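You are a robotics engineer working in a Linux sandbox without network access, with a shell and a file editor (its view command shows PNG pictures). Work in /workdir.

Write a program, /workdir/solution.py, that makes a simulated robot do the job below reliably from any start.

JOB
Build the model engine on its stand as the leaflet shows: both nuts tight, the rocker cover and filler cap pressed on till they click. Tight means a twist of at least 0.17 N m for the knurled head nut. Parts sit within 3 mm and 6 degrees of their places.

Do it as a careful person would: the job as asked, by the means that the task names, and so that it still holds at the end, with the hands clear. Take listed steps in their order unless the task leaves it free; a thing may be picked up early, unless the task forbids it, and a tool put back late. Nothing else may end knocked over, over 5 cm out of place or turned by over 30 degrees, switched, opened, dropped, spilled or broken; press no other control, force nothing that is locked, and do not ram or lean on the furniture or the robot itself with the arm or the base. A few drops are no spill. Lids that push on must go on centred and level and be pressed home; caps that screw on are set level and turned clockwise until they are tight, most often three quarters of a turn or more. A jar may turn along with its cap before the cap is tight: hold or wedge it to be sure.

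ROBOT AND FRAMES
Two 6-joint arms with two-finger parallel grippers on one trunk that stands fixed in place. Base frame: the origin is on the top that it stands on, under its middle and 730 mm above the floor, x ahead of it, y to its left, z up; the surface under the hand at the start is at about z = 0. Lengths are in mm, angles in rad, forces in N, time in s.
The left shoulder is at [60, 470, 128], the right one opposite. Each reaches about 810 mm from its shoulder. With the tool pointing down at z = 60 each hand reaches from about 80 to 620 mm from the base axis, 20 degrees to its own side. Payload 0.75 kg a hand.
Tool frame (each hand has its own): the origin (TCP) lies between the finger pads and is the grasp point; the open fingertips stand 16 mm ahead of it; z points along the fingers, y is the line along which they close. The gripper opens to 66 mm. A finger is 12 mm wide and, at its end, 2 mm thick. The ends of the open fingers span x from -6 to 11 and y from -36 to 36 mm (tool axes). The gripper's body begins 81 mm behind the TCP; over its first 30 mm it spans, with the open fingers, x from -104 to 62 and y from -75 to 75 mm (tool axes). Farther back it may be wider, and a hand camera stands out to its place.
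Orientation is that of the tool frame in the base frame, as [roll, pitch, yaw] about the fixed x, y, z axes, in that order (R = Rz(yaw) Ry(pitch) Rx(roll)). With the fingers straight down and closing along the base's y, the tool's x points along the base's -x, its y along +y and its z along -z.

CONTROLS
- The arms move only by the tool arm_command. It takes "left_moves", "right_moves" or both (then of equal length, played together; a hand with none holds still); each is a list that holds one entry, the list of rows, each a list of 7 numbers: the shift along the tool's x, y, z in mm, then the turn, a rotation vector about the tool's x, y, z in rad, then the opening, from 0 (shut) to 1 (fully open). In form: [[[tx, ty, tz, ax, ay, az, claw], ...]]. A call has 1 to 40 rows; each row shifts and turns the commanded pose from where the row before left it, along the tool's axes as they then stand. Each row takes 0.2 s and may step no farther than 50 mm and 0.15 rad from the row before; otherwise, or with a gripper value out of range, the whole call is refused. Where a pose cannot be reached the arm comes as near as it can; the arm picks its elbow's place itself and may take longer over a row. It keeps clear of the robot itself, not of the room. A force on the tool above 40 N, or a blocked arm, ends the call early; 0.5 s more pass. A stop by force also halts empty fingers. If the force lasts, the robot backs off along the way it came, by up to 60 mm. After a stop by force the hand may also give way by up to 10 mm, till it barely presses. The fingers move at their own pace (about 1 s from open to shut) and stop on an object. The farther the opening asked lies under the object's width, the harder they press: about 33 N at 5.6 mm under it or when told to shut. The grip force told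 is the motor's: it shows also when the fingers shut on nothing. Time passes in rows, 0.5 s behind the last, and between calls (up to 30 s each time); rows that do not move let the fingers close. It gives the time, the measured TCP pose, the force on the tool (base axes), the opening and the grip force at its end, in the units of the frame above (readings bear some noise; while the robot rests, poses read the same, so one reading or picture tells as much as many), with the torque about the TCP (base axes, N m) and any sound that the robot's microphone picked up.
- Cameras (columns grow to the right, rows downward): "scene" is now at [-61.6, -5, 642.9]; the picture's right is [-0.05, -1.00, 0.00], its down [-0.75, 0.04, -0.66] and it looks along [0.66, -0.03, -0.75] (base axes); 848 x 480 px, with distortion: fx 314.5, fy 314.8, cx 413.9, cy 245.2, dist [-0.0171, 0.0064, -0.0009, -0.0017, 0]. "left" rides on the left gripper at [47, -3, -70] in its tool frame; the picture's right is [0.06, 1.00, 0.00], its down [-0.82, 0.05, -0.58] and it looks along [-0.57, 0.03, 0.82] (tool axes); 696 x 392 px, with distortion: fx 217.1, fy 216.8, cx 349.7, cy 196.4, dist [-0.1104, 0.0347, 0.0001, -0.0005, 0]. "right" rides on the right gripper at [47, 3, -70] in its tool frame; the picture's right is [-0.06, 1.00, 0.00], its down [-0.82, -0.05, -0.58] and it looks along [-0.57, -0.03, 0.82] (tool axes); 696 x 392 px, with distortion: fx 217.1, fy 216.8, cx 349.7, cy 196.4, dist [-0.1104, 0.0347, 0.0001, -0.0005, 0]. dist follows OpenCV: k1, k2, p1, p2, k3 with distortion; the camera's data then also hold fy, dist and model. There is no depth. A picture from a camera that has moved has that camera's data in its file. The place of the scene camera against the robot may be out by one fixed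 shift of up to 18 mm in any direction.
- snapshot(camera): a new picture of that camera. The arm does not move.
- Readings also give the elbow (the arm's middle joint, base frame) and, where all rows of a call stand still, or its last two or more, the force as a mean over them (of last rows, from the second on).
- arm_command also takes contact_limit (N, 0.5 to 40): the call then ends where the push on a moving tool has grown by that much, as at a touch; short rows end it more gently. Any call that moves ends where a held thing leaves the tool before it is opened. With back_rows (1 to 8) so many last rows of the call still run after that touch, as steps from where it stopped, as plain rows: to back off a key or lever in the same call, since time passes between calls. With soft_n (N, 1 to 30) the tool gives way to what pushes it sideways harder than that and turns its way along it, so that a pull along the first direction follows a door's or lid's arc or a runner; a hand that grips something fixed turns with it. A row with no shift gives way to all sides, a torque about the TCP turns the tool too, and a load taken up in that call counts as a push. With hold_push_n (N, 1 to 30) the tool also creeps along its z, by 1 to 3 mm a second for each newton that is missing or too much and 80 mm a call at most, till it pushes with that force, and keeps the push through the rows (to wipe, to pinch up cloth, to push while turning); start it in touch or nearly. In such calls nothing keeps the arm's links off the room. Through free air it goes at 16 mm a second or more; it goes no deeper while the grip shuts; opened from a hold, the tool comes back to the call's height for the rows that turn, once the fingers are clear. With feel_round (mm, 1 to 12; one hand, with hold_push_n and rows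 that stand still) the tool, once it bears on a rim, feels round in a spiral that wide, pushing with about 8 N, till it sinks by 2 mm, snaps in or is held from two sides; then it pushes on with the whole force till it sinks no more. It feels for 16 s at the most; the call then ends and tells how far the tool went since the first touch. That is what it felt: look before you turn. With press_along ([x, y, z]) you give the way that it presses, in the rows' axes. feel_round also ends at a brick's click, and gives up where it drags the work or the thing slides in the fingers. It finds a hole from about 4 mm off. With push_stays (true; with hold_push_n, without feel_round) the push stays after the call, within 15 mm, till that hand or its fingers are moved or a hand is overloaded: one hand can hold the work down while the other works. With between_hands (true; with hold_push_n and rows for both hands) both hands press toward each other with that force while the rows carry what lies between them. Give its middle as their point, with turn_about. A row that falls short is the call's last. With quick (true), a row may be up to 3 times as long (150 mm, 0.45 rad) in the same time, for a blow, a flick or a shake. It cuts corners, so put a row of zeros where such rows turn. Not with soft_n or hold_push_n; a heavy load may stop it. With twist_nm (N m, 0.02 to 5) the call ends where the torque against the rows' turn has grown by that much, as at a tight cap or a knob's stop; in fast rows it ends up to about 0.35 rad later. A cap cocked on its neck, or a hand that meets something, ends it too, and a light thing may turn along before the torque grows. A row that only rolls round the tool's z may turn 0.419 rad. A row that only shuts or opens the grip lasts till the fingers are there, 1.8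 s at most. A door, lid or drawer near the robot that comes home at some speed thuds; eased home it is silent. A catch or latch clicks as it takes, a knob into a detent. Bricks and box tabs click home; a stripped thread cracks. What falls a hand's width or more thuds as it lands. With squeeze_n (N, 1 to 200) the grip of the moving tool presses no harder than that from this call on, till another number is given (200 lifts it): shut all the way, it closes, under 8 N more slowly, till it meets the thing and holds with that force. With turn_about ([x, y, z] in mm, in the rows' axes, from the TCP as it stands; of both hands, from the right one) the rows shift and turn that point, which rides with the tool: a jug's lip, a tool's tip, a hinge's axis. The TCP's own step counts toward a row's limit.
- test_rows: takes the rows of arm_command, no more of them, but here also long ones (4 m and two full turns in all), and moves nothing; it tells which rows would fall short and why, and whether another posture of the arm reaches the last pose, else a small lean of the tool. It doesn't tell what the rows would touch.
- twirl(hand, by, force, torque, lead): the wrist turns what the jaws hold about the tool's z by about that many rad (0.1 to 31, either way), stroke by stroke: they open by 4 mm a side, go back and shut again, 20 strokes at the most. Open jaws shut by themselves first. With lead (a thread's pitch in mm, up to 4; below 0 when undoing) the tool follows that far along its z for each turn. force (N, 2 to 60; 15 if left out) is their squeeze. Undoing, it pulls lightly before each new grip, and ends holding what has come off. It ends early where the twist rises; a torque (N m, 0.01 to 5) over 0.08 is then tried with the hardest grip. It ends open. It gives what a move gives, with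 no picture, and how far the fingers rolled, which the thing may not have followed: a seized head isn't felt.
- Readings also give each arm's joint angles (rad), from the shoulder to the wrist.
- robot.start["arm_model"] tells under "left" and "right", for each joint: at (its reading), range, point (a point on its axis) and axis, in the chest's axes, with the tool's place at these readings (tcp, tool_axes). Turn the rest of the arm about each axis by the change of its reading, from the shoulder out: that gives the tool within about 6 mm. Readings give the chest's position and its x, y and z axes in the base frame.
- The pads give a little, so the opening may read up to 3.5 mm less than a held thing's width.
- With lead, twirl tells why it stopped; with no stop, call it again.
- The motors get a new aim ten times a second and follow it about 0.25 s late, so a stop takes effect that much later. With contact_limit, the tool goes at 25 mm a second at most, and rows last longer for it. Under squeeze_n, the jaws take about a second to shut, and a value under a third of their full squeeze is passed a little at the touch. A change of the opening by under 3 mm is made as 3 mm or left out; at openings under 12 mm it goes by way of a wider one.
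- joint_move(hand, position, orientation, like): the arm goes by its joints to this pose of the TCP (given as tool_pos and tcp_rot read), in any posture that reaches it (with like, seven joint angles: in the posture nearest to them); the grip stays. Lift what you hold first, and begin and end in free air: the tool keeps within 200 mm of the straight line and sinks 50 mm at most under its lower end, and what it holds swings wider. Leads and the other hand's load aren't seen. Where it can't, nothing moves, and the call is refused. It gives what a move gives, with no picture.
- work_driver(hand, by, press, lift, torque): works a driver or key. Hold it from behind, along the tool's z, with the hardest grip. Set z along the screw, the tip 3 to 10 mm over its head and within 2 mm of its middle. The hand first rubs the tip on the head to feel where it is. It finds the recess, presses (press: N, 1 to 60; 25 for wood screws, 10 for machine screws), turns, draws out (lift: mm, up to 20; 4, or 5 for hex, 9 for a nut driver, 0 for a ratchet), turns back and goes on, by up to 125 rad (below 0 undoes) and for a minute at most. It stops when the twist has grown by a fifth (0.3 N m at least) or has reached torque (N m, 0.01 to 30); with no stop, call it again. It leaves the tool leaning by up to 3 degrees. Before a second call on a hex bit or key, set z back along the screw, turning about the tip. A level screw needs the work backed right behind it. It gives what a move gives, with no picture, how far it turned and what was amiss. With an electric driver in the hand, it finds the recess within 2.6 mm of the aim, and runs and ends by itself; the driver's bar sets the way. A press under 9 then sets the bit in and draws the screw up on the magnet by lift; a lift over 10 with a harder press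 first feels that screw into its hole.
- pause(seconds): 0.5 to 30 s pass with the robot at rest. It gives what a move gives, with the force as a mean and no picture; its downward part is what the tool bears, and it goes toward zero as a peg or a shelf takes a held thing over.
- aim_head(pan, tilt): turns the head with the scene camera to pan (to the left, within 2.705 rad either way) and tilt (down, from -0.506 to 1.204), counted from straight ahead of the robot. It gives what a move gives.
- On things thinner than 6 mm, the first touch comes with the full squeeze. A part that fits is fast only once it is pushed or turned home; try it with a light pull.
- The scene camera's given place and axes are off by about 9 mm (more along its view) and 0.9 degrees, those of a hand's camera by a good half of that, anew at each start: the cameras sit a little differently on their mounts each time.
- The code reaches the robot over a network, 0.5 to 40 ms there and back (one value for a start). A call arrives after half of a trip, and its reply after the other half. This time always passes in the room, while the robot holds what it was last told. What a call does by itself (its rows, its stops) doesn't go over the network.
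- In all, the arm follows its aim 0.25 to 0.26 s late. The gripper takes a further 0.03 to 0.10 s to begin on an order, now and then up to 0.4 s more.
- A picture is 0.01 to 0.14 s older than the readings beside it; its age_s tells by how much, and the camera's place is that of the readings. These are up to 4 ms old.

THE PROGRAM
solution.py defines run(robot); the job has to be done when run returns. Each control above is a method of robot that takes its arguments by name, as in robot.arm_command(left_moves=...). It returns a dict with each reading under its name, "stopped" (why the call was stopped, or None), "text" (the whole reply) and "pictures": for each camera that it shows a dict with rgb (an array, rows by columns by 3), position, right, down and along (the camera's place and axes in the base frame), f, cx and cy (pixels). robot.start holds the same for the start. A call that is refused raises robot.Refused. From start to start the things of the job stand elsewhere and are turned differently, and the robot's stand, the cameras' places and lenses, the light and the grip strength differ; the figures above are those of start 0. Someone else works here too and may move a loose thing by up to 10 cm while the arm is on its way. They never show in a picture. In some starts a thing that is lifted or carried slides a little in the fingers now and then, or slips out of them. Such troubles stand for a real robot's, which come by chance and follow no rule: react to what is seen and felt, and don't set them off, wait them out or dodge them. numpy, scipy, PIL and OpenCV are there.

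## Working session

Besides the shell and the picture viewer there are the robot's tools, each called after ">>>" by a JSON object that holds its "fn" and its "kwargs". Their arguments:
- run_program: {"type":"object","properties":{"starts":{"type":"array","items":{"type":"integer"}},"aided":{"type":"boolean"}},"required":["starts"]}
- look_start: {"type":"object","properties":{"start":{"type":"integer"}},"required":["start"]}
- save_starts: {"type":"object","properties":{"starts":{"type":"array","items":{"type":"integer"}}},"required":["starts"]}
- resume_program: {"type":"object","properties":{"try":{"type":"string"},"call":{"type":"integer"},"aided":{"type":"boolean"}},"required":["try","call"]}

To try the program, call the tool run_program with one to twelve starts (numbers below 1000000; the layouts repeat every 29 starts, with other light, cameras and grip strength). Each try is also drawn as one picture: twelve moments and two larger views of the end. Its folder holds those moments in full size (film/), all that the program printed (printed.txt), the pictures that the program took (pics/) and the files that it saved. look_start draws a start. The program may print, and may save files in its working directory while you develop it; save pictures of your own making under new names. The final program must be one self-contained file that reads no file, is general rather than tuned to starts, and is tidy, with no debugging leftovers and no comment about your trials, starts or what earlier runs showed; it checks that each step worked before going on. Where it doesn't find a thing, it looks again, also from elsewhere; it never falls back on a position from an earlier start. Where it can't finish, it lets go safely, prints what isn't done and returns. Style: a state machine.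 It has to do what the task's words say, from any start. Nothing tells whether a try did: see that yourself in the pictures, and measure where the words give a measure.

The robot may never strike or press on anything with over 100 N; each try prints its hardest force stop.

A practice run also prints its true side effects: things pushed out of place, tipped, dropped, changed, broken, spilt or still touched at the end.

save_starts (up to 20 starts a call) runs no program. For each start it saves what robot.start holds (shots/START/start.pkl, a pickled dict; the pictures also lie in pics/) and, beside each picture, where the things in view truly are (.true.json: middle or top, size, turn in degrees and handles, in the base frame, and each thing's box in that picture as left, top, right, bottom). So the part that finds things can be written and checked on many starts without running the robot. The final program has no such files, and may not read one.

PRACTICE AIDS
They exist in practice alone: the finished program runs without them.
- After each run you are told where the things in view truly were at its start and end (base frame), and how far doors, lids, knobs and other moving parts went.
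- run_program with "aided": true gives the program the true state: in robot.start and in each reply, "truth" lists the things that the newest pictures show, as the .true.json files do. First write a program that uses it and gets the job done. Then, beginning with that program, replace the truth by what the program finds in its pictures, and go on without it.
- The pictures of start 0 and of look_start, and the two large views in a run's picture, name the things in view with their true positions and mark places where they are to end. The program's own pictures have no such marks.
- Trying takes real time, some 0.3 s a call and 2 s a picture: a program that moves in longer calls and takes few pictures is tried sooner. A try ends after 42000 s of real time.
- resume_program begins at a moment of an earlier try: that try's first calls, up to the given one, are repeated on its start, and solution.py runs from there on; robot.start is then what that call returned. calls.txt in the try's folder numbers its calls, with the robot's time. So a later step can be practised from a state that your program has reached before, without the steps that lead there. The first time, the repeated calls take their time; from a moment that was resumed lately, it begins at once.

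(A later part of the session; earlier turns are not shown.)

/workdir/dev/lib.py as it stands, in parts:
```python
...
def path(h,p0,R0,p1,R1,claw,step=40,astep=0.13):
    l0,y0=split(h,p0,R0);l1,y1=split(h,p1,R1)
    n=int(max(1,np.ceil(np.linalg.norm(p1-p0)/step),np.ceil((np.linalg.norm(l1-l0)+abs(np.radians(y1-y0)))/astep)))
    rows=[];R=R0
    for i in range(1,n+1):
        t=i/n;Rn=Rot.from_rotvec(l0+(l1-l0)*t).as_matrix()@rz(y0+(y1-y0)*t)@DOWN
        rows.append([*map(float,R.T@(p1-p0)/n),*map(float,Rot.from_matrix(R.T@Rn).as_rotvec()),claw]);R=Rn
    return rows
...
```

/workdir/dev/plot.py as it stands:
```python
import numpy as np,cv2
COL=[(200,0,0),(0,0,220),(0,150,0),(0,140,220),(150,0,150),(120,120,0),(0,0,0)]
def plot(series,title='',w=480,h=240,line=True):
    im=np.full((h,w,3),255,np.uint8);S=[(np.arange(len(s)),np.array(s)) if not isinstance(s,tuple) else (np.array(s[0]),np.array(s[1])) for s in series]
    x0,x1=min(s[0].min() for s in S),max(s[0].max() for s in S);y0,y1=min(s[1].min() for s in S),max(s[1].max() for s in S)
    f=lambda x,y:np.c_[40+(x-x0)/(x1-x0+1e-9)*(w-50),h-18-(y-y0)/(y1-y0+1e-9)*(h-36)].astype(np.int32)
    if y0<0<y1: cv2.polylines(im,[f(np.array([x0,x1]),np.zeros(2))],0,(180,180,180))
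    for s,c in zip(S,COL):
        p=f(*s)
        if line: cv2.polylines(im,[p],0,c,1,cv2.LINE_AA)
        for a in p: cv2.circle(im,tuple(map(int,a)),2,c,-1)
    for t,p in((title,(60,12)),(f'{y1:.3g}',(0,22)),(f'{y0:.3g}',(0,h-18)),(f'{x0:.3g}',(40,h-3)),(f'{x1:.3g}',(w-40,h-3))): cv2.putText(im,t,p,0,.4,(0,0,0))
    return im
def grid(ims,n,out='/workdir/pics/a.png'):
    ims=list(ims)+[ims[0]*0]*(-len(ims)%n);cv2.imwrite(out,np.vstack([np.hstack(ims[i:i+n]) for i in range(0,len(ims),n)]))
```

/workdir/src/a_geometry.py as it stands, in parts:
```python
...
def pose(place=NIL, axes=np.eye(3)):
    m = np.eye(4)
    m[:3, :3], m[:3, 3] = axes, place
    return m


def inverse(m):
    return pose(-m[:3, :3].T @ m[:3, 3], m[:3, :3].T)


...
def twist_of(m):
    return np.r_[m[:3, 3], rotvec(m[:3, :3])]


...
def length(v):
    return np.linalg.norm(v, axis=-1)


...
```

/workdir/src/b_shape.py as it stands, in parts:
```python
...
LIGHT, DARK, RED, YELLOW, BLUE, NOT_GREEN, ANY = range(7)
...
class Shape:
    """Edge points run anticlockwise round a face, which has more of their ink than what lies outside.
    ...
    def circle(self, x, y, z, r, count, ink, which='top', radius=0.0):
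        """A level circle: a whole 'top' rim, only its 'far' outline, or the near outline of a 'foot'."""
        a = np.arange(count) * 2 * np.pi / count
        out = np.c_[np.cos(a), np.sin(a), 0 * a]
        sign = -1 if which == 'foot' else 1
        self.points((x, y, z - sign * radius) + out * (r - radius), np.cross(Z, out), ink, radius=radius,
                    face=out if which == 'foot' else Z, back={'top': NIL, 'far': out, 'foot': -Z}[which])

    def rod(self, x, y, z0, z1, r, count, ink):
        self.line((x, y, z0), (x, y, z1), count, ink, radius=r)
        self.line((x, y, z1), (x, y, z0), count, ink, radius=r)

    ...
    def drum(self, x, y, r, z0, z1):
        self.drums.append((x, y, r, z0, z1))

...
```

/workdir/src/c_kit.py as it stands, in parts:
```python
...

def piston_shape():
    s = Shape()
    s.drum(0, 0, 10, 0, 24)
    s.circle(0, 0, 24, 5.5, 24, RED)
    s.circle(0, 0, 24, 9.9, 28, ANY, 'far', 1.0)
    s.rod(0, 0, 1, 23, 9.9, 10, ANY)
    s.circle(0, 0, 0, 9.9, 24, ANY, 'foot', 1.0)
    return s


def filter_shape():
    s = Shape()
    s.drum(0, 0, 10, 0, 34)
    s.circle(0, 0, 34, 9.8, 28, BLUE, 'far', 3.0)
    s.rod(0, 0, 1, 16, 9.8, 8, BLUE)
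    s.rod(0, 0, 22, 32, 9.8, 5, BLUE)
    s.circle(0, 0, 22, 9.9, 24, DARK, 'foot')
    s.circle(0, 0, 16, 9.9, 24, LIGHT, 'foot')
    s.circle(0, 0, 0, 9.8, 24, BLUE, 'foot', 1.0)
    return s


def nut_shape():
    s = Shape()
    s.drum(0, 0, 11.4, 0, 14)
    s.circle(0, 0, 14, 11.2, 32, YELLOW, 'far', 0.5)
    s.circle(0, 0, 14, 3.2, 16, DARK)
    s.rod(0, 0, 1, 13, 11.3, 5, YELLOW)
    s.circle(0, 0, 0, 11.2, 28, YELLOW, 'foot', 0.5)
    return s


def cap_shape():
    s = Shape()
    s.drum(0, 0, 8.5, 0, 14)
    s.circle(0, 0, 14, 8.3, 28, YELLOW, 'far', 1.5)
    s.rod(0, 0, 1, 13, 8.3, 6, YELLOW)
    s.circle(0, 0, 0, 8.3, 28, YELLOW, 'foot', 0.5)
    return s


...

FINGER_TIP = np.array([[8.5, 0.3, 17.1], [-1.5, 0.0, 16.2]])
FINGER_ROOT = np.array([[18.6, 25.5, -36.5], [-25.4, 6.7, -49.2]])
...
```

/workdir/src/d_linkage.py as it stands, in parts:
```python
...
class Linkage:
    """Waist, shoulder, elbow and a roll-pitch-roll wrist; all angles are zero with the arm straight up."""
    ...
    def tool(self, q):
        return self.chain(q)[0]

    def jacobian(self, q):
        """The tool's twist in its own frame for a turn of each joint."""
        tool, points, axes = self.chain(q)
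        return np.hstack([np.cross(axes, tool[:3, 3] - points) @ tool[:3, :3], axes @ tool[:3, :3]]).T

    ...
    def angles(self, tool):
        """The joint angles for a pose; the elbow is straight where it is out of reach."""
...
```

View /workdir/pics/a.png

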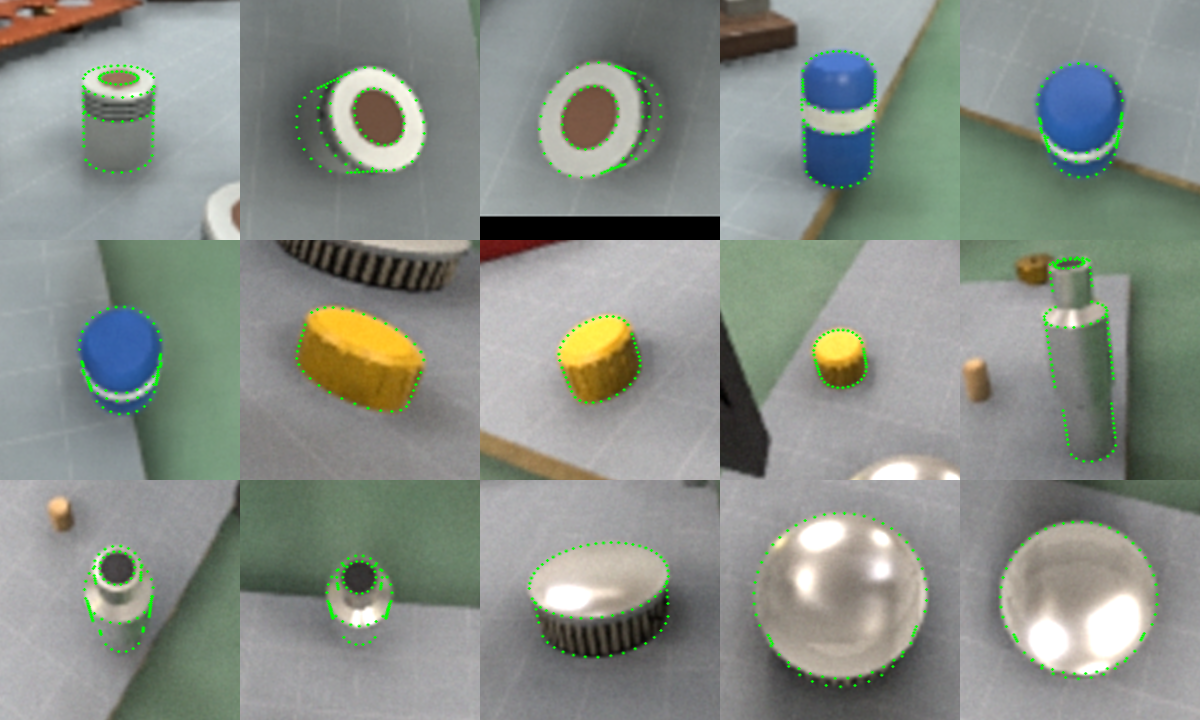

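```bash
cd /workdir/dev && export OMP_NUM_THREADS=1 && python3 - <<'E'
import re
s=open('../src/c_kit.py').read()
a=s.index('def piston_shape');b=s.index('FINGER_TIP =')
s=s[:a]+'''def piston_shape():
    s = Shape()
    s.drum(0, 0, 10, 0, 23.6)
    s.circle(0, 0, 23.4, 5.46, 24, RED)
    s.circle(0, 0, 24, 9.9, 28, ANY, 'far', 1.0)
    s.circle(0, 0, 21.4, 9.9, 24, LIGHT, 'foot')
    s.rod(0, 0, 1, 23, 9.9, 8, ANY)
    s.circle(0, 0, 0, 9.9, 16, ANY, 'foot', 1.0)
    return s


def filter_shape():
    s = Shape()
    s.drum(0, 0, 9.8, 0, 31)
    s.drum(0, 0, 7, 29, 34)
    s.circle(0, 0, 33.7, 9.6, 28, BLUE, 'far', 3.5)
    s.rod(0, 0, 1, 18, 9.6, 8, BLUE)
    s.rod(0, 0, 24.3, 30, 9.6, 4, BLUE)
    s.circle(0, 0, 24.3, 9.7, 24, DARK, 'foot')
    s.circle(0, 0, 18.1, 10, 24, LIGHT, 'foot')
    s.circle(0, 0, 0.3, 9.6, 24, BLUE, 'foot', 1.0)
    return s


def nut_shape():
    s = Shape()
    s.drum(0, 0, 11.4, 4, 14)
    s.drum(0, 0, 6, 0, 6)
    s.circle(0, 0, 14, 11.2, 32, YELLOW, 'far', 0.5)
    s.circle(0, 0, 14, 3.2, 16, DARK)
    s.rod(0, 0, 5, 13, 11.3, 4, YELLOW)
    s.circle(0, 0, 4, 11.2, 28, YELLOW, 'foot', 0.5)
    return s


def cap_shape():
    s = Shape()
    s.drum(0, 0, 8.4, 0, 13.5)
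    s.circle(0, 0, 14, 8.2, 28, YELLOW, 'far', 1.5)
    s.rod(0, 0, 2, 12, 8.3, 6, YELLOW)
    s.circle(0, 0, 1.2, 8.3, 28, YELLOW, 'foot', 0.5)
    return s


def stack_shape():
    s = Shape()
    s.drum(0, 0, 7.5, 0, 22)
    s.drum(0, 0, 9, 20, 45)
    s.drum(0, 0, 5.5, 43, 60)
    s.circle(0, 0, 60, 4.1, 18, DARK)
    s.circle(0, 0, 60, 5.55, 18, ANY, 'far')
    s.rod(0, 0, 50, 60, 5.55, 4, ANY)
    s.rod(0, 0, 21, 45, 8.9, 10, ANY)
    s.circle(0, 0, 45, 9, 24, ANY)
    s.rod(0, 0, 0, 16, 7.45, 6, ANY)
    s.circle(0, 0, 0, 7.45, 14, ANY, 'foot')
    return s


def cleaner_shape():
    s = Shape()
    s.drum(0, 0, 20.2, 0, 15)
    s.drum(0, 0, 12, 13, 17)
    s.circle(0, 0, 14.7, 21, 48, ANY, 'far', 1.0)
    s.circle(0, 0, 13.4, 21, 48, LIGHT, 'foot')
    s.circle(0, 0, 0, 20.2, 36, DARK, 'foot')
    s.rod(0, 0, 0, 12, 20.2, 4, DARK)
    return s


'''+s[b:]
open('../src/c_kit.py','w').write(s)
E
rm round.pkl
cat > /tmp/t.py <<'E'
import sys;sys.path[:0]=['/workdir/dev','/workdir/src']
import pickle
from d_linkage import *
from plot import *
np.set_printoptions(suppress=True,linewidth=200,precision=1)
ims=[]
for n in(8,9):
    o=pickle.load(open(f'../runs/007_start{n}/fr.pkl','rb'))
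    for h in('right','left'):
        c=np.array([e[2] for e in o if e[0]==h])[:,[0,1,3,4,5,6]];q=np.array([e[3] for e in o if e[0]==h])[:,[0,1,3,4,5,6]]
        lag=(c-q)[1:]*1e3;d=np.diff(q,axis=0)*1e3
        print(n,h,np.round(q[0],2))
        for j in range(6):
            a,b=lag[d[:,j]>2,j],lag[d[:,j]<-2,j]
            print('  ',j,f'+{a.mean():.1f}±{a.std():.1f}({len(a)}) -{b.mean():.1f}±{b.std():.1f}({len(b)}) band {(a.mean()-b.mean())/2:.1f} sag {(a.mean()+b.mean())/2:.1f}')
            if n==8: ims.append(plot([(d[:,j],lag[:,j])],f'{h}{j}',240,200,False))
grid(ims,6)
E
python3 /tmp/t.py
```

```text
8 right [1.  0.6 0.8 0.  1.8 0. ]
   0 +-0.8±3.0(15) --5.9±2.2(19) band 2.6 sag -3.3
   1 +-8.5±8.6(12) --26.3±6.4(15) band 8.9 sag -17.4
   2 +9.1±6.9(18) -5.1±7.1(20) band 2.0 sag 7.1
   3 +16.7±2.6(15) -12.0±2.5(24) band 2.4 sag 14.3
   4 +-5.7±5.4(23) --6.5±5.1(24) band 0.4 sag -6.1
   5 +4.8±2.7(13) --4.0±2.4(20) band 4.4 sag 0.4
8 left [ 1.   0.   1.9 -0.2  1.2  1.4]
   0 +2.9±2.0(14) --3.6±1.4(20) band 3.3 sag -0.4
   1 +16.0±3.5(11) --0.4±2.9(14) band 8.2 sag 7.8
   2 +-0.4±5.1(13) --13.9±3.2(18) band 6.7 sag -7.2
   3 +1.5±2.4(17) --4.4±2.5(19) band 3.0 sag -1.4
   4 +4.8±3.2(15) -2.9±3.2(20) band 0.9 sag 3.9
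   5 +4.4±3.8(15) --5.2±2.6(17) band 4.8 sag -0.4
9 right [1.  0.6 0.8 0.  1.8 0. ]
   0 +1.5±3.0(14) --2.9±1.6(22) band 2.2 sag -0.7
   1 +-13.1±11.9(15) --28.4±7.2(14) band 7.6 sag -20.8
   2 +20.0±9.6(18) -17.1±7.7(23) band 1.4 sag 18.6
   3 +3.6±2.1(16) --1.3±2.1(25) band 2.4 sag 1.2
   4 +-9.2±6.9(25) --11.6±6.3(20) band 1.2 sag -10.4
   5 +4.0±3.7(15) --2.5±2.5(22) band 3.3 sag 0.7
9 left [ 1.   0.   1.9 -0.2  1.2  1.4]
   0 +2.3±3.1(12) --5.1±2.5(22) band 3.7 sag -1.4
   1 +9.0±5.3(11) --9.0±2.4(14) band 9.0 sag 0.0
   2 +3.6±3.8(12) --9.0±3.0(18) band 6.3 sag -2.7
   3 +2.4±2.7(18) --3.2±2.8(21) band 2.8 sag -0.4
   4 +1.5±3.7(17) -1.4±3.7(24) band 0.1 sag 1.5
   5 +2.7±4.8(17) --4.3±4.6(18) band 3.5 sag -0.8
```

View /workdir/pics/a.png

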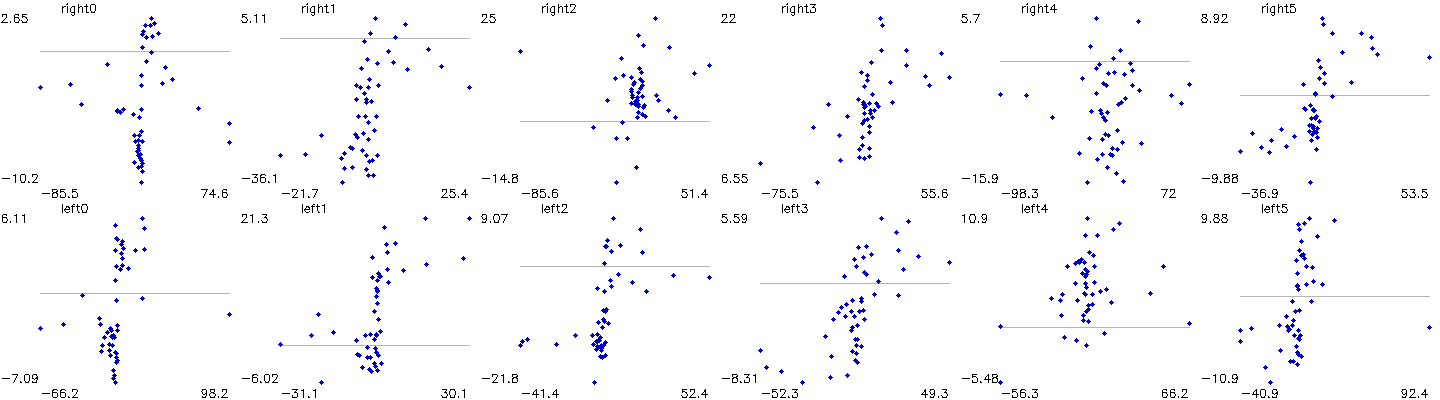

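```bash
cd /workdir/dev && export OMP_NUM_THREADS=1 && cat > /tmp/t.py <<'E'
import sys;sys.path[:0]=['/workdir/dev','/workdir/src']
import pickle
from d_linkage import *
from plot import *
np.set_printoptions(suppress=True,linewidth=200,precision=2)
def rd(r,h): return pose(r[h+'_tool_pos'],Rotation.from_euler('xyz',r[h+'_tcp_rot']).as_matrix())
def camT(d): return pose(d['position'],Rotation.from_matrix(np.array([d['right'],d['down'],d['along']]).T).as_matrix())
I=[0,1,3,4,5,6];U=np.array([1,1,1,1e3,1e3,1e3])
for n in(2,5,21):
    L=pickle.load(open(f'../runs/006_start{n}/log.pkl','rb'))[1:29];st=pickle.load(open(f'../shots/{n}/start.pkl','rb'));h=L[1]['cam']
    lk=Linkage(st['arm_model'][h],np.array(st['chest position']))
    P=[rd(e['r'],h) for e in L];F=[lk.tool(np.array(e['r'][h+'_joint angles'])[I]) for e in L];m=inverse(P[0])@camT(L[0]['pic']);C=[camT(e['pic'])@inverse(m) for e in L]
    for nm,A,B in(('pose-fk',P,F),('pose-cam',P,C),('fk-cam',F,C)):
        t=np.array([twist_of(inverse(a)@b) for a,b in zip(A,B)])*U;print(n,nm,t.mean(0),t.std(0))
print(L[3]['r'],{k:v for k,v in L[3]['pic'].items() if k!='rgb'})
ims=[]
for n in(8,9):
    o=pickle.load(open(f'../runs/007_start{n}/fr.pkl','rb'))
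    for h in('right','left'):
        c=np.array([e[2] for e in o if e[0]==h])[:,I];q=np.array([e[4] for e in o if e[0]==h])[:,I]
        lag=(c-q)[1:]*1e3;d=np.diff(q,axis=0)*1e3;pre=(c[1:]-q[:-1])*1e3
        for j in range(6): ims.append(plot([(np.clip(pre[:,j],-50,50),lag[:,j])],f'{h}{j}',220,160,False))
grid(ims,6)
E
python3 /tmp/t.py
```

```text
2 pose-fk [ 6.74 -5.92 -5.58 -0.03  0.81 -0.72] [40.02 42.94  4.72  0.84  0.97  0.81]
2 pose-cam [-0.12 -0.06  0.16  1.83 -0.32 -0.45] [0.17 0.14 0.16 0.97 1.03 0.65]
2 fk-cam [-6.87  5.86  5.72  1.86 -1.13  0.26] [40.03 42.89  4.77  1.09  1.06  0.93]
5 pose-fk [ 26.6    1.35 -11.18   0.04   0.92  -1.08] [23.53 44.41 15.22  1.05  0.74  1.15]
5 pose-cam [-0.14 -0.04 -0.17 -1.15 -0.96  0.91] [0.2  0.15 0.19 0.77 1.13 0.95]
5 fk-cam [-26.74  -1.41  10.98  -1.2   -1.88   1.98] [23.49 44.4  15.17  1.    1.29  1.32]
21 pose-fk [ 226.98  192.87 -114.59 -136.84    0.53   61.1 ] [ 321.85  403.95  153.49  776.81    1.02 1619.16]
21 pose-cam [ 0.03 -0.18 -0.02  1.35 -0.37  0.3 ] [0.16 0.16 0.15 0.68 0.56 0.54]
21 fk-cam [ 212.05 -220.16  -55.53  137.81   -0.62  -60.62] [ 343.89  387.15  166.01  776.87    1.21 1619.11]
{'stopped': None, 'clock': 16.0, 'left_tool_pos': [483.3, 174.0, 76.4], 'left_tcp_rot': [3.129, -0.009, -2.218], 'left_wrist_force': [6.5, -4.9, -0.3], 'left_moment': [0.01, 0.01, -0.01], 'left_width': 65.9, 'left_finger_force': 0.0, 'left_joint angles': [0.607, 0.63, 0.0, 1.14, 0.009, 1.384, 1.527], 'left_elbow': [245.0, 342.0, 335.0], 'right_tool_pos': [302.6, -380.8, 279.6], 'right_tcp_rot': [3.138, -0.001, 3.138], 'right_wrist_force': [3.9, 1.4, 2.4], 'right_moment': [0.0, -0.07, -0.07], 'right_width': 65.9, 'right_finger_force': 0.1, 'right_joint angles': [0.349, -0.319, 0.0, 1.73, 0.005, 1.731, 0.353], 'right_elbow':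 [25.2, -482.9, 432.0], "left joints allow a turn about the tool's z of": [4.538, -1.396], 'chest position': [0.1, -0.1, 128.0], 'chest axes': [[1.0, 0.0, 0.0], [0.0, 1.0, 0.0], [0.0, 0.0, 1.0]], 'head pan, tilt': [0.002, 1.0]} {'position': array([457.1, 134.8, 147.4]), 'right': array([-0.83,  0.56,  0.01]), 'down': array([0.46, 0.68, 0.57]), 'along': array([ 0.31,  0.48, -0.82]), 'f': 217.1, 'cx': 349.7, 'cy': 196.4, 'fy': 216.8, 'dist': array([-0.11,  0.03,  0.  , -0.  ,  0.  ]), 'model': 'radial', 'age_s': 0.104}
```

View /workdir/pics/a.png

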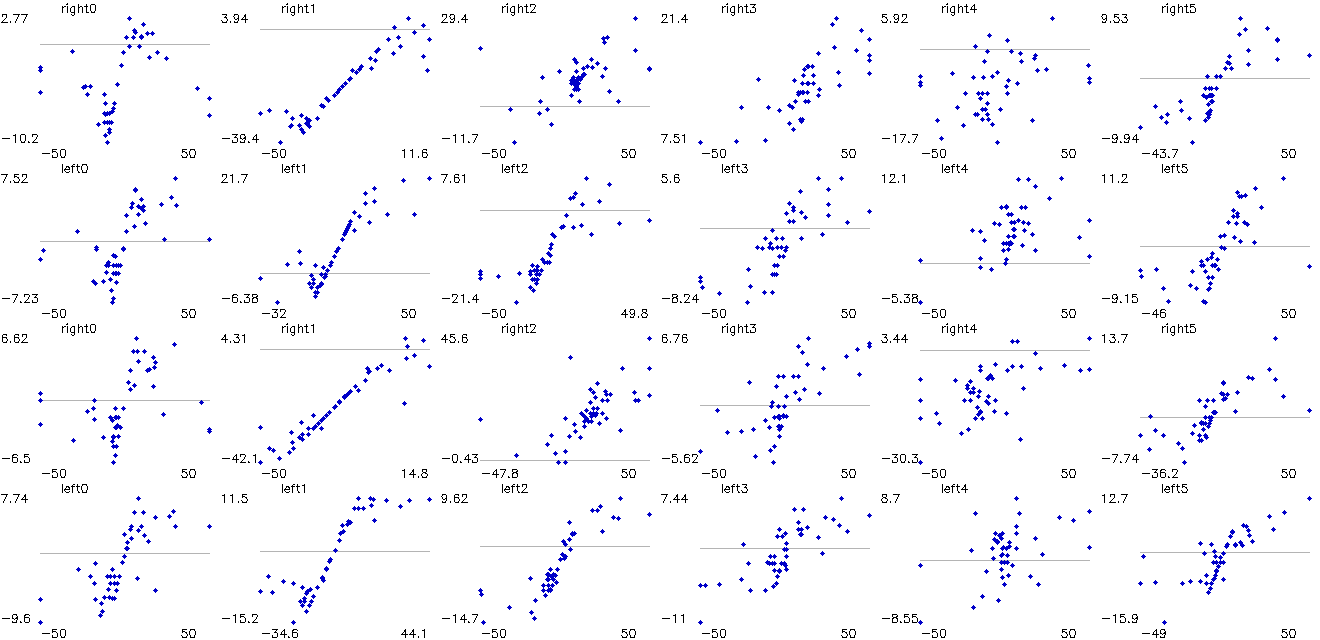

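```bash
cd /workdir/dev && export OMP_NUM_THREADS=1 && cat > /tmp/t.py <<'E'
import sys;sys.path[:0]=['/workdir/dev','/workdir/src']
import pickle
from d_linkage import *
from plot import *
np.set_printoptions(suppress=True,linewidth=200,precision=2)
def rd(r,h): return pose(r[h+'_tool_pos'],Rotation.from_euler('xyz',r[h+'_tcp_rot']).as_matrix())
I=[0,1,3,4,5,6]
ims=[]
for n in(8,9):
    o=pickle.load(open(f'../runs/007_start{n}/fr.pkl','rb'));st=pickle.load(open(f'../shots/{n}/start.pkl','rb'))
    for h in('right','left'):
        lk=Linkage(st['arm_model'][h],np.array(st['chest position']));off=lk.angles(rd(st,h))-np.array(st[h+'_joint angles'])[I];print('off',off*1e3);off[1:]=0
        E=[e for e in o if e[0]==h]
        c=np.array([e[2] for e in E])[:,I]+off;q=np.array([e[4] for e in E])[:,I]+off
        tau=np.array([lk.jacobian(qq).T@np.r_[lk.tool(qq)[:3,:3].T@e[7]/1e3,lk.tool(qq)[:3,:3].T@e[8]] for qq,e in zip(q,E)])
        lag=(c-q);res=[]
        for j in range(6):
            ims.append(plot([(lag[:,j]*1e3,tau[:,j])],f'{h}{j}',220,160,False));k=np.polyfit(lag[:,j],tau[:,j],1);res.append(tau[:,j]-np.polyval(k,lag[:,j]));print(j,k,res[-1].std())
        print(np.corrcoef(np.vstack([res[1],res[2],lag[:,4],res[0],lag[:,3]])))
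grid(ims,6)
E
python3 /tmp/t.py
```

```text
off [   0.3   194.89 -195.68   -0.35   -0.03    1.52]
0 [-14.56  -0.09] 0.24838555615435184
1 [-29.43  -0.33] 0.4793954090616304
2 [-68.01   0.72] 1.0821309947852922
3 [-3.85  0.05] 0.10170927128523613
4 [-7.44 -0.11] 1.0020241737814068
5 [-7.65  0.  ] 0.025549742357557054
[[ 1.    0.72 -0.19 -0.02  0.21]
 [ 0.72  1.   -0.46 -0.1  -0.12]
 [-0.19 -0.46  1.    0.12  0.23]
 [-0.02 -0.1   0.12  1.    0.09]
 [ 0.21 -0.12  0.23  0.09  1.  ]]
off [-1945.26   197.61  -199.03     0.19     0.91 -1931.45]
0 [ 8.91 -0.02] 0.1633460448240242
1 [-37.11   0.39] 0.31606887971386327
2 [-81.72  -0.65] 0.5116668810729273
3 [-0.24 -0.01] 0.10915668349513029
4 [-9.21  0.  ] 0.3601028217379533
5 [ 5.87 -0.01] 0.03504023121836812
[[ 1.    0.41 -0.08 -0.27 -0.41]
 [ 0.41  1.   -0.32 -0.21 -0.42]
 [-0.08 -0.32  1.   -0.13 -0.01]
 [-0.27 -0.21 -0.13  1.    0.22]
 [-0.41 -0.42 -0.01  0.22  1.  ]]
off [   2.4   195.71 -195.44   -0.65   -0.21    2.65]
0 [-15.63   0.03] 0.20964566829825346
1 [-12.62   0.09] 0.49300012996188897
2 [-56.45   1.08] 1.3658707040302396
3 [-10.84   0.02] 0.09935522651378123
4 [-24.39  -0.39] 1.233344114819398
5 [-6.3   0.02] 0.029159655267382917
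[[ 1.    0.71 -0.24  0.06 -0.06]
 [ 0.71  1.   -0.51  0.02 -0.05]
 [-0.24 -0.51  1.   -0.02  0.23]
 [ 0.06  0.02 -0.02  1.   -0.09]
 [-0.06 -0.05  0.23 -0.09  1.  ]]
off [-1789.01   195.6   -196.74    -1.77     0.22 -1775.28]
0 [ 6.67 -0.  ] 0.1702925065371297
1 [-41.71   0.14] 0.24595151552613148
2 [-92.61  -0.15] 0.49380240936695985
3 [0.99 0.01] 0.1567217431962037
4 [-22.17   0.02] 0.3742951428930802
5 [5.76 0.  ] 0.042237863590942074
[[ 1.    0.35  0.04  0.1  -0.2 ]
 [ 0.35  1.   -0.53  0.01 -0.33]
 [ 0.04 -0.53  1.   -0.06  0.24]
 [ 0.1   0.01 -0.06  1.   -0.  ]
 [-0.2  -0.33  0.24 -0.    1.  ]]
```

View /workdir/pics/a.png

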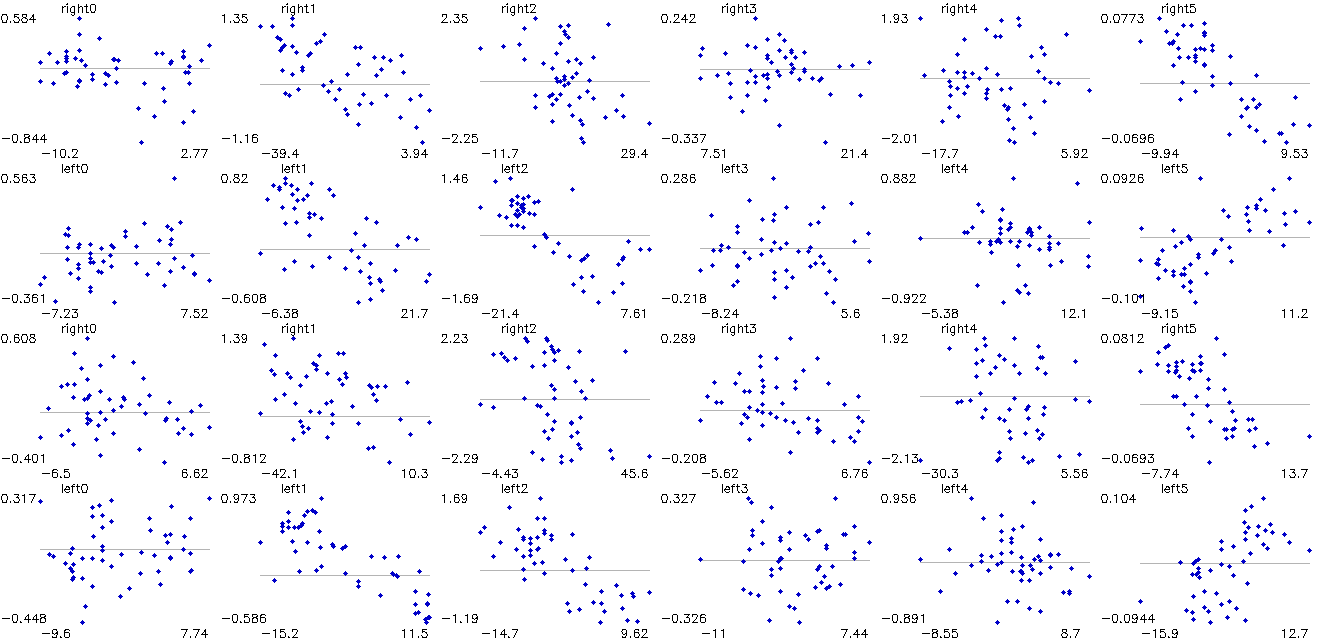

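```bash
cd /workdir && df -h . | tail -1 && cat runs/006_start21/calls.txt | head -8 && ls runs/006_start21/pics | head -8 && cat > solution.py <<'E'
import sys; sys.path[:0]=['/workdir/dev','/workdir/src']
from d_linkage import *
import pickle
np.set_printoptions(suppress=True,linewidth=200,precision=1)
def rd(r,h): return pose(r[h+'_tool_pos'],Rotation.from_euler('xyz',r[h+'_tcp_rot']).as_matrix())
def run(robot):
    sys.stdout=open('log.txt','w',buffering=1)
    h='right';st=robot.start;lk=Linkage(st['arm_model'][h],np.array(st['chest position']));S=dict(c=rd(st,h),o=1,r=st);out=[]
    def rep(tag,r,text=False):
        S['r']=r;q=lk.angles(rd(r,h));lag=lk.angles(S['c'])-q;R=rd(r,h)[:3,:3]
        tau=lk.jacobian(q).T@np.r_[R.T@r[h+'_wrist_force']/1e3,R.T@r[h+'_moment']]
        print(tag,r['clock'],np.array(r[h+'_tool_pos']),'lag',lag*1e3,'F',np.array(r[h+'_wrist_force']),'tau',np.round(tau,2).tolist(),r['stopped']);out.append((tag,q,lag,tau))
        if text: print('   TEXT',r['text'][:900].replace('\n',' | '),[k for k in r if k not in st])
    def go(T,tag,still=0,step=35,text=False,**k):
        a,b=lk.angles(S['c']),lk.angles(T);t=twist_of(inverse(S['c'])@T);n=int(max(1,np.ceil(length(t[:3])/step),np.ceil(length(t[3:])/.11)));rows=[];at=S['c']
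        for i in range(1,n+1): to=lk.tool(a+(b-a)*i/n);rows.append([*map(float,twist_of(inverse(at)@to)),S['o']]);at=to
        S['c']=at;rep(tag,robot.arm_command(right_moves=[rows+[[0]*6+[S['o']]]*still],**k),text)
    def jm(T,tag,text=False):
        S['c']=T;rep(tag,robot.joint_move(hand=h,position=T[:3,3].tolist(),orientation=Rotation.from_matrix(T[:3,:3]).as_euler('xyz').tolist()),text)
    def centre(tag):
        T=S['c'];q=lk.angles(T)
        for s in(1,-1): go(lk.tool(q+s*.05*np.array([1,1,-1,1,1,1])),tag)
        print('   centre',(out[-1][2]+out[-2][2])*500,'band',(out[-2][2]-out[-1][2])*500);go(T,tag)
    r=robot.joint_move(hand='left',position=[300,400,280],orientation=[3.1415,0,3.1415]);print(r['clock'],r['left_tool_pos'])
    R=rot(.9*Z)@DOWN;P=lambda z:pose([470,-130,z],R)
    jm(P(120),'jm',True);go(P(120),'zero');centre('c');jm(P(120),'jm same');jm(P(110),'jm 10');jm(P(108),'jm 2')
    go(P(50),'down')
    for z in(40,35,30,25,20,15,10,5,0,-5,0,10,20,30,40,50): go(P(z),f'press{z}',still=2)
    jm(P(45),'jm')
    go(P(45),'push10',still=10,hold_push_n=10,text=True);go(P(45),'zero');go(P(120),'up');centre('c')
    jm(P(45),'jm')
    go(P(45),'push25',still=15,hold_push_n=25,text=True);go(P(45),'zero');go(P(120),'up');centre('c')
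    jm(P(45),'jm')
    go(P(45),'feel',still=3,hold_push_n=10,feel_round=4,text=True);go(P(45),'zero');go(P(120),'up');centre('c')
    jm(P(45),'jm')
    go(P(0),'contact',step=3,contact_limit=4,text=True);S['c']=rd(S['r'],h);go(S['c'],'zero');go(P(120),'up');centre('c')
    jm(P(120),'jm');S['o']=.5;go(P(120),'open')
    try: rep('twirl',robot.twirl(hand=h,by=6,lead=1.0,torque=.25),True);centre('c')
    except robot.Refused as e: print(e)
    pickle.dump(out,open('o.pkl','wb'))
E
```

```text
/dev/vda        252G  1.8G   80G   3% /
1 1.2 s arm_command
2 3.5 s arm_command
3 4.6 s aim_head
4 4.6 s snapshot
5 8.3 s arm_command
6 9.6 s arm_command
7 9.6 s snapshot
8 11.8 s arm_command
000_left.json
000_left.png
000_right.json
000_right.png
000_scene.json
000_scene.png
004_scene.json
004_scene.png
```

>>> {"fn": "run_program", "kwargs": {"starts": [26]}}

```text
start 26: the program ran to its end; ended at 87 s after 60 calls; force stops 1, the hardest at 45 N; side effects: none; picture: runs/008_start26/film.png
truly, at the start (base frame, mm): engine display stand middle [362.0, -39.0, 70.0], turned -90.0 degrees; model engine block middle [463.0, 96.0, 30.0], turned 86.0 degrees; model piston middle [303.0, 182.0, 21.0], turned -160.0 degrees; model piston middle [243.0, 259.0, 21.0], turned -155.0 degrees; model piston middle [462.0, 225.0, 21.0], turned 145.0 degrees; model head gasket middle [392.0, 165.0, 19.0], turned -90.0 degrees; model cylinder head middle [461.0, -252.0, 28.0], turned -90.0 degrees; model air cleaner middle [271.0, -227.0, 18.0], turned 59.0 degrees; model exhaust stack middle [437.0, -425.0, 39.0], turned -2.0 degrees; model radiator core middle [452.0, 283.0, 54.0], turned -90.0 degrees; model oil filter middle [210.0, 171.0, 26.0],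 turned 34.0 degrees; knurled head nut middle [260.0, 116.0, 16.0], turned -149.0 degrees; knurled head nut middle [248.0, 3.0, 16.0], turned -48.0 degrees; model rocker cover middle [216.0, -343.0, 21.0], turned -48.0 degrees; model filler cap middle [373.0, -238.0, 16.0], turned 26.0 degrees; engine project board middle [362.0, -47.0, 12.0], turned -90.0 degrees
truly, at the end (base frame, mm): engine display stand middle [362.0, -39.0, 70.0], turned -90.0 degrees; model engine block middle [463.0, 96.0, 30.0], turned 86.0 degrees; model piston middle [303.0, 182.0, 21.0], turned -160.0 degrees; model piston middle [243.0, 259.0, 21.0], turned -155.0 degrees; model piston middle [462.0, 225.0, 21.0], turned 145.0 degrees; model head gasket middle [392.0, 165.0, 19.0], turned -90.0 degrees; model cylinder head middle [461.0, -252.0, 28.0], turned -90.0 degrees; model air cleaner middle [271.0, -227.0, 18.0], turned 59.0 degrees; model exhaust stack middle [437.0, -425.0, 39.0], turned -2.0 degrees; model radiator core middle [452.0, 283.0, 54.0], turned -90.0 degrees; model oil filter middle [210.0, 171.0, 26.0], turned 34.0 degrees; knurled head nut middle [260.0, 116.0, 16.0], turned -149.0 degrees; knurled head nut middle [248.0, 3.0, 16.0], turned -48.0 degrees; model rocker cover middle [216.0, -343.0, 21.0], turned -48.0 degrees; model filler cap middle [373.0, -238.0, 16.0], turned 26.0 degrees; engine leaflet middle [622.0, -47.0, 133.0], turned -90.0 degrees
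```

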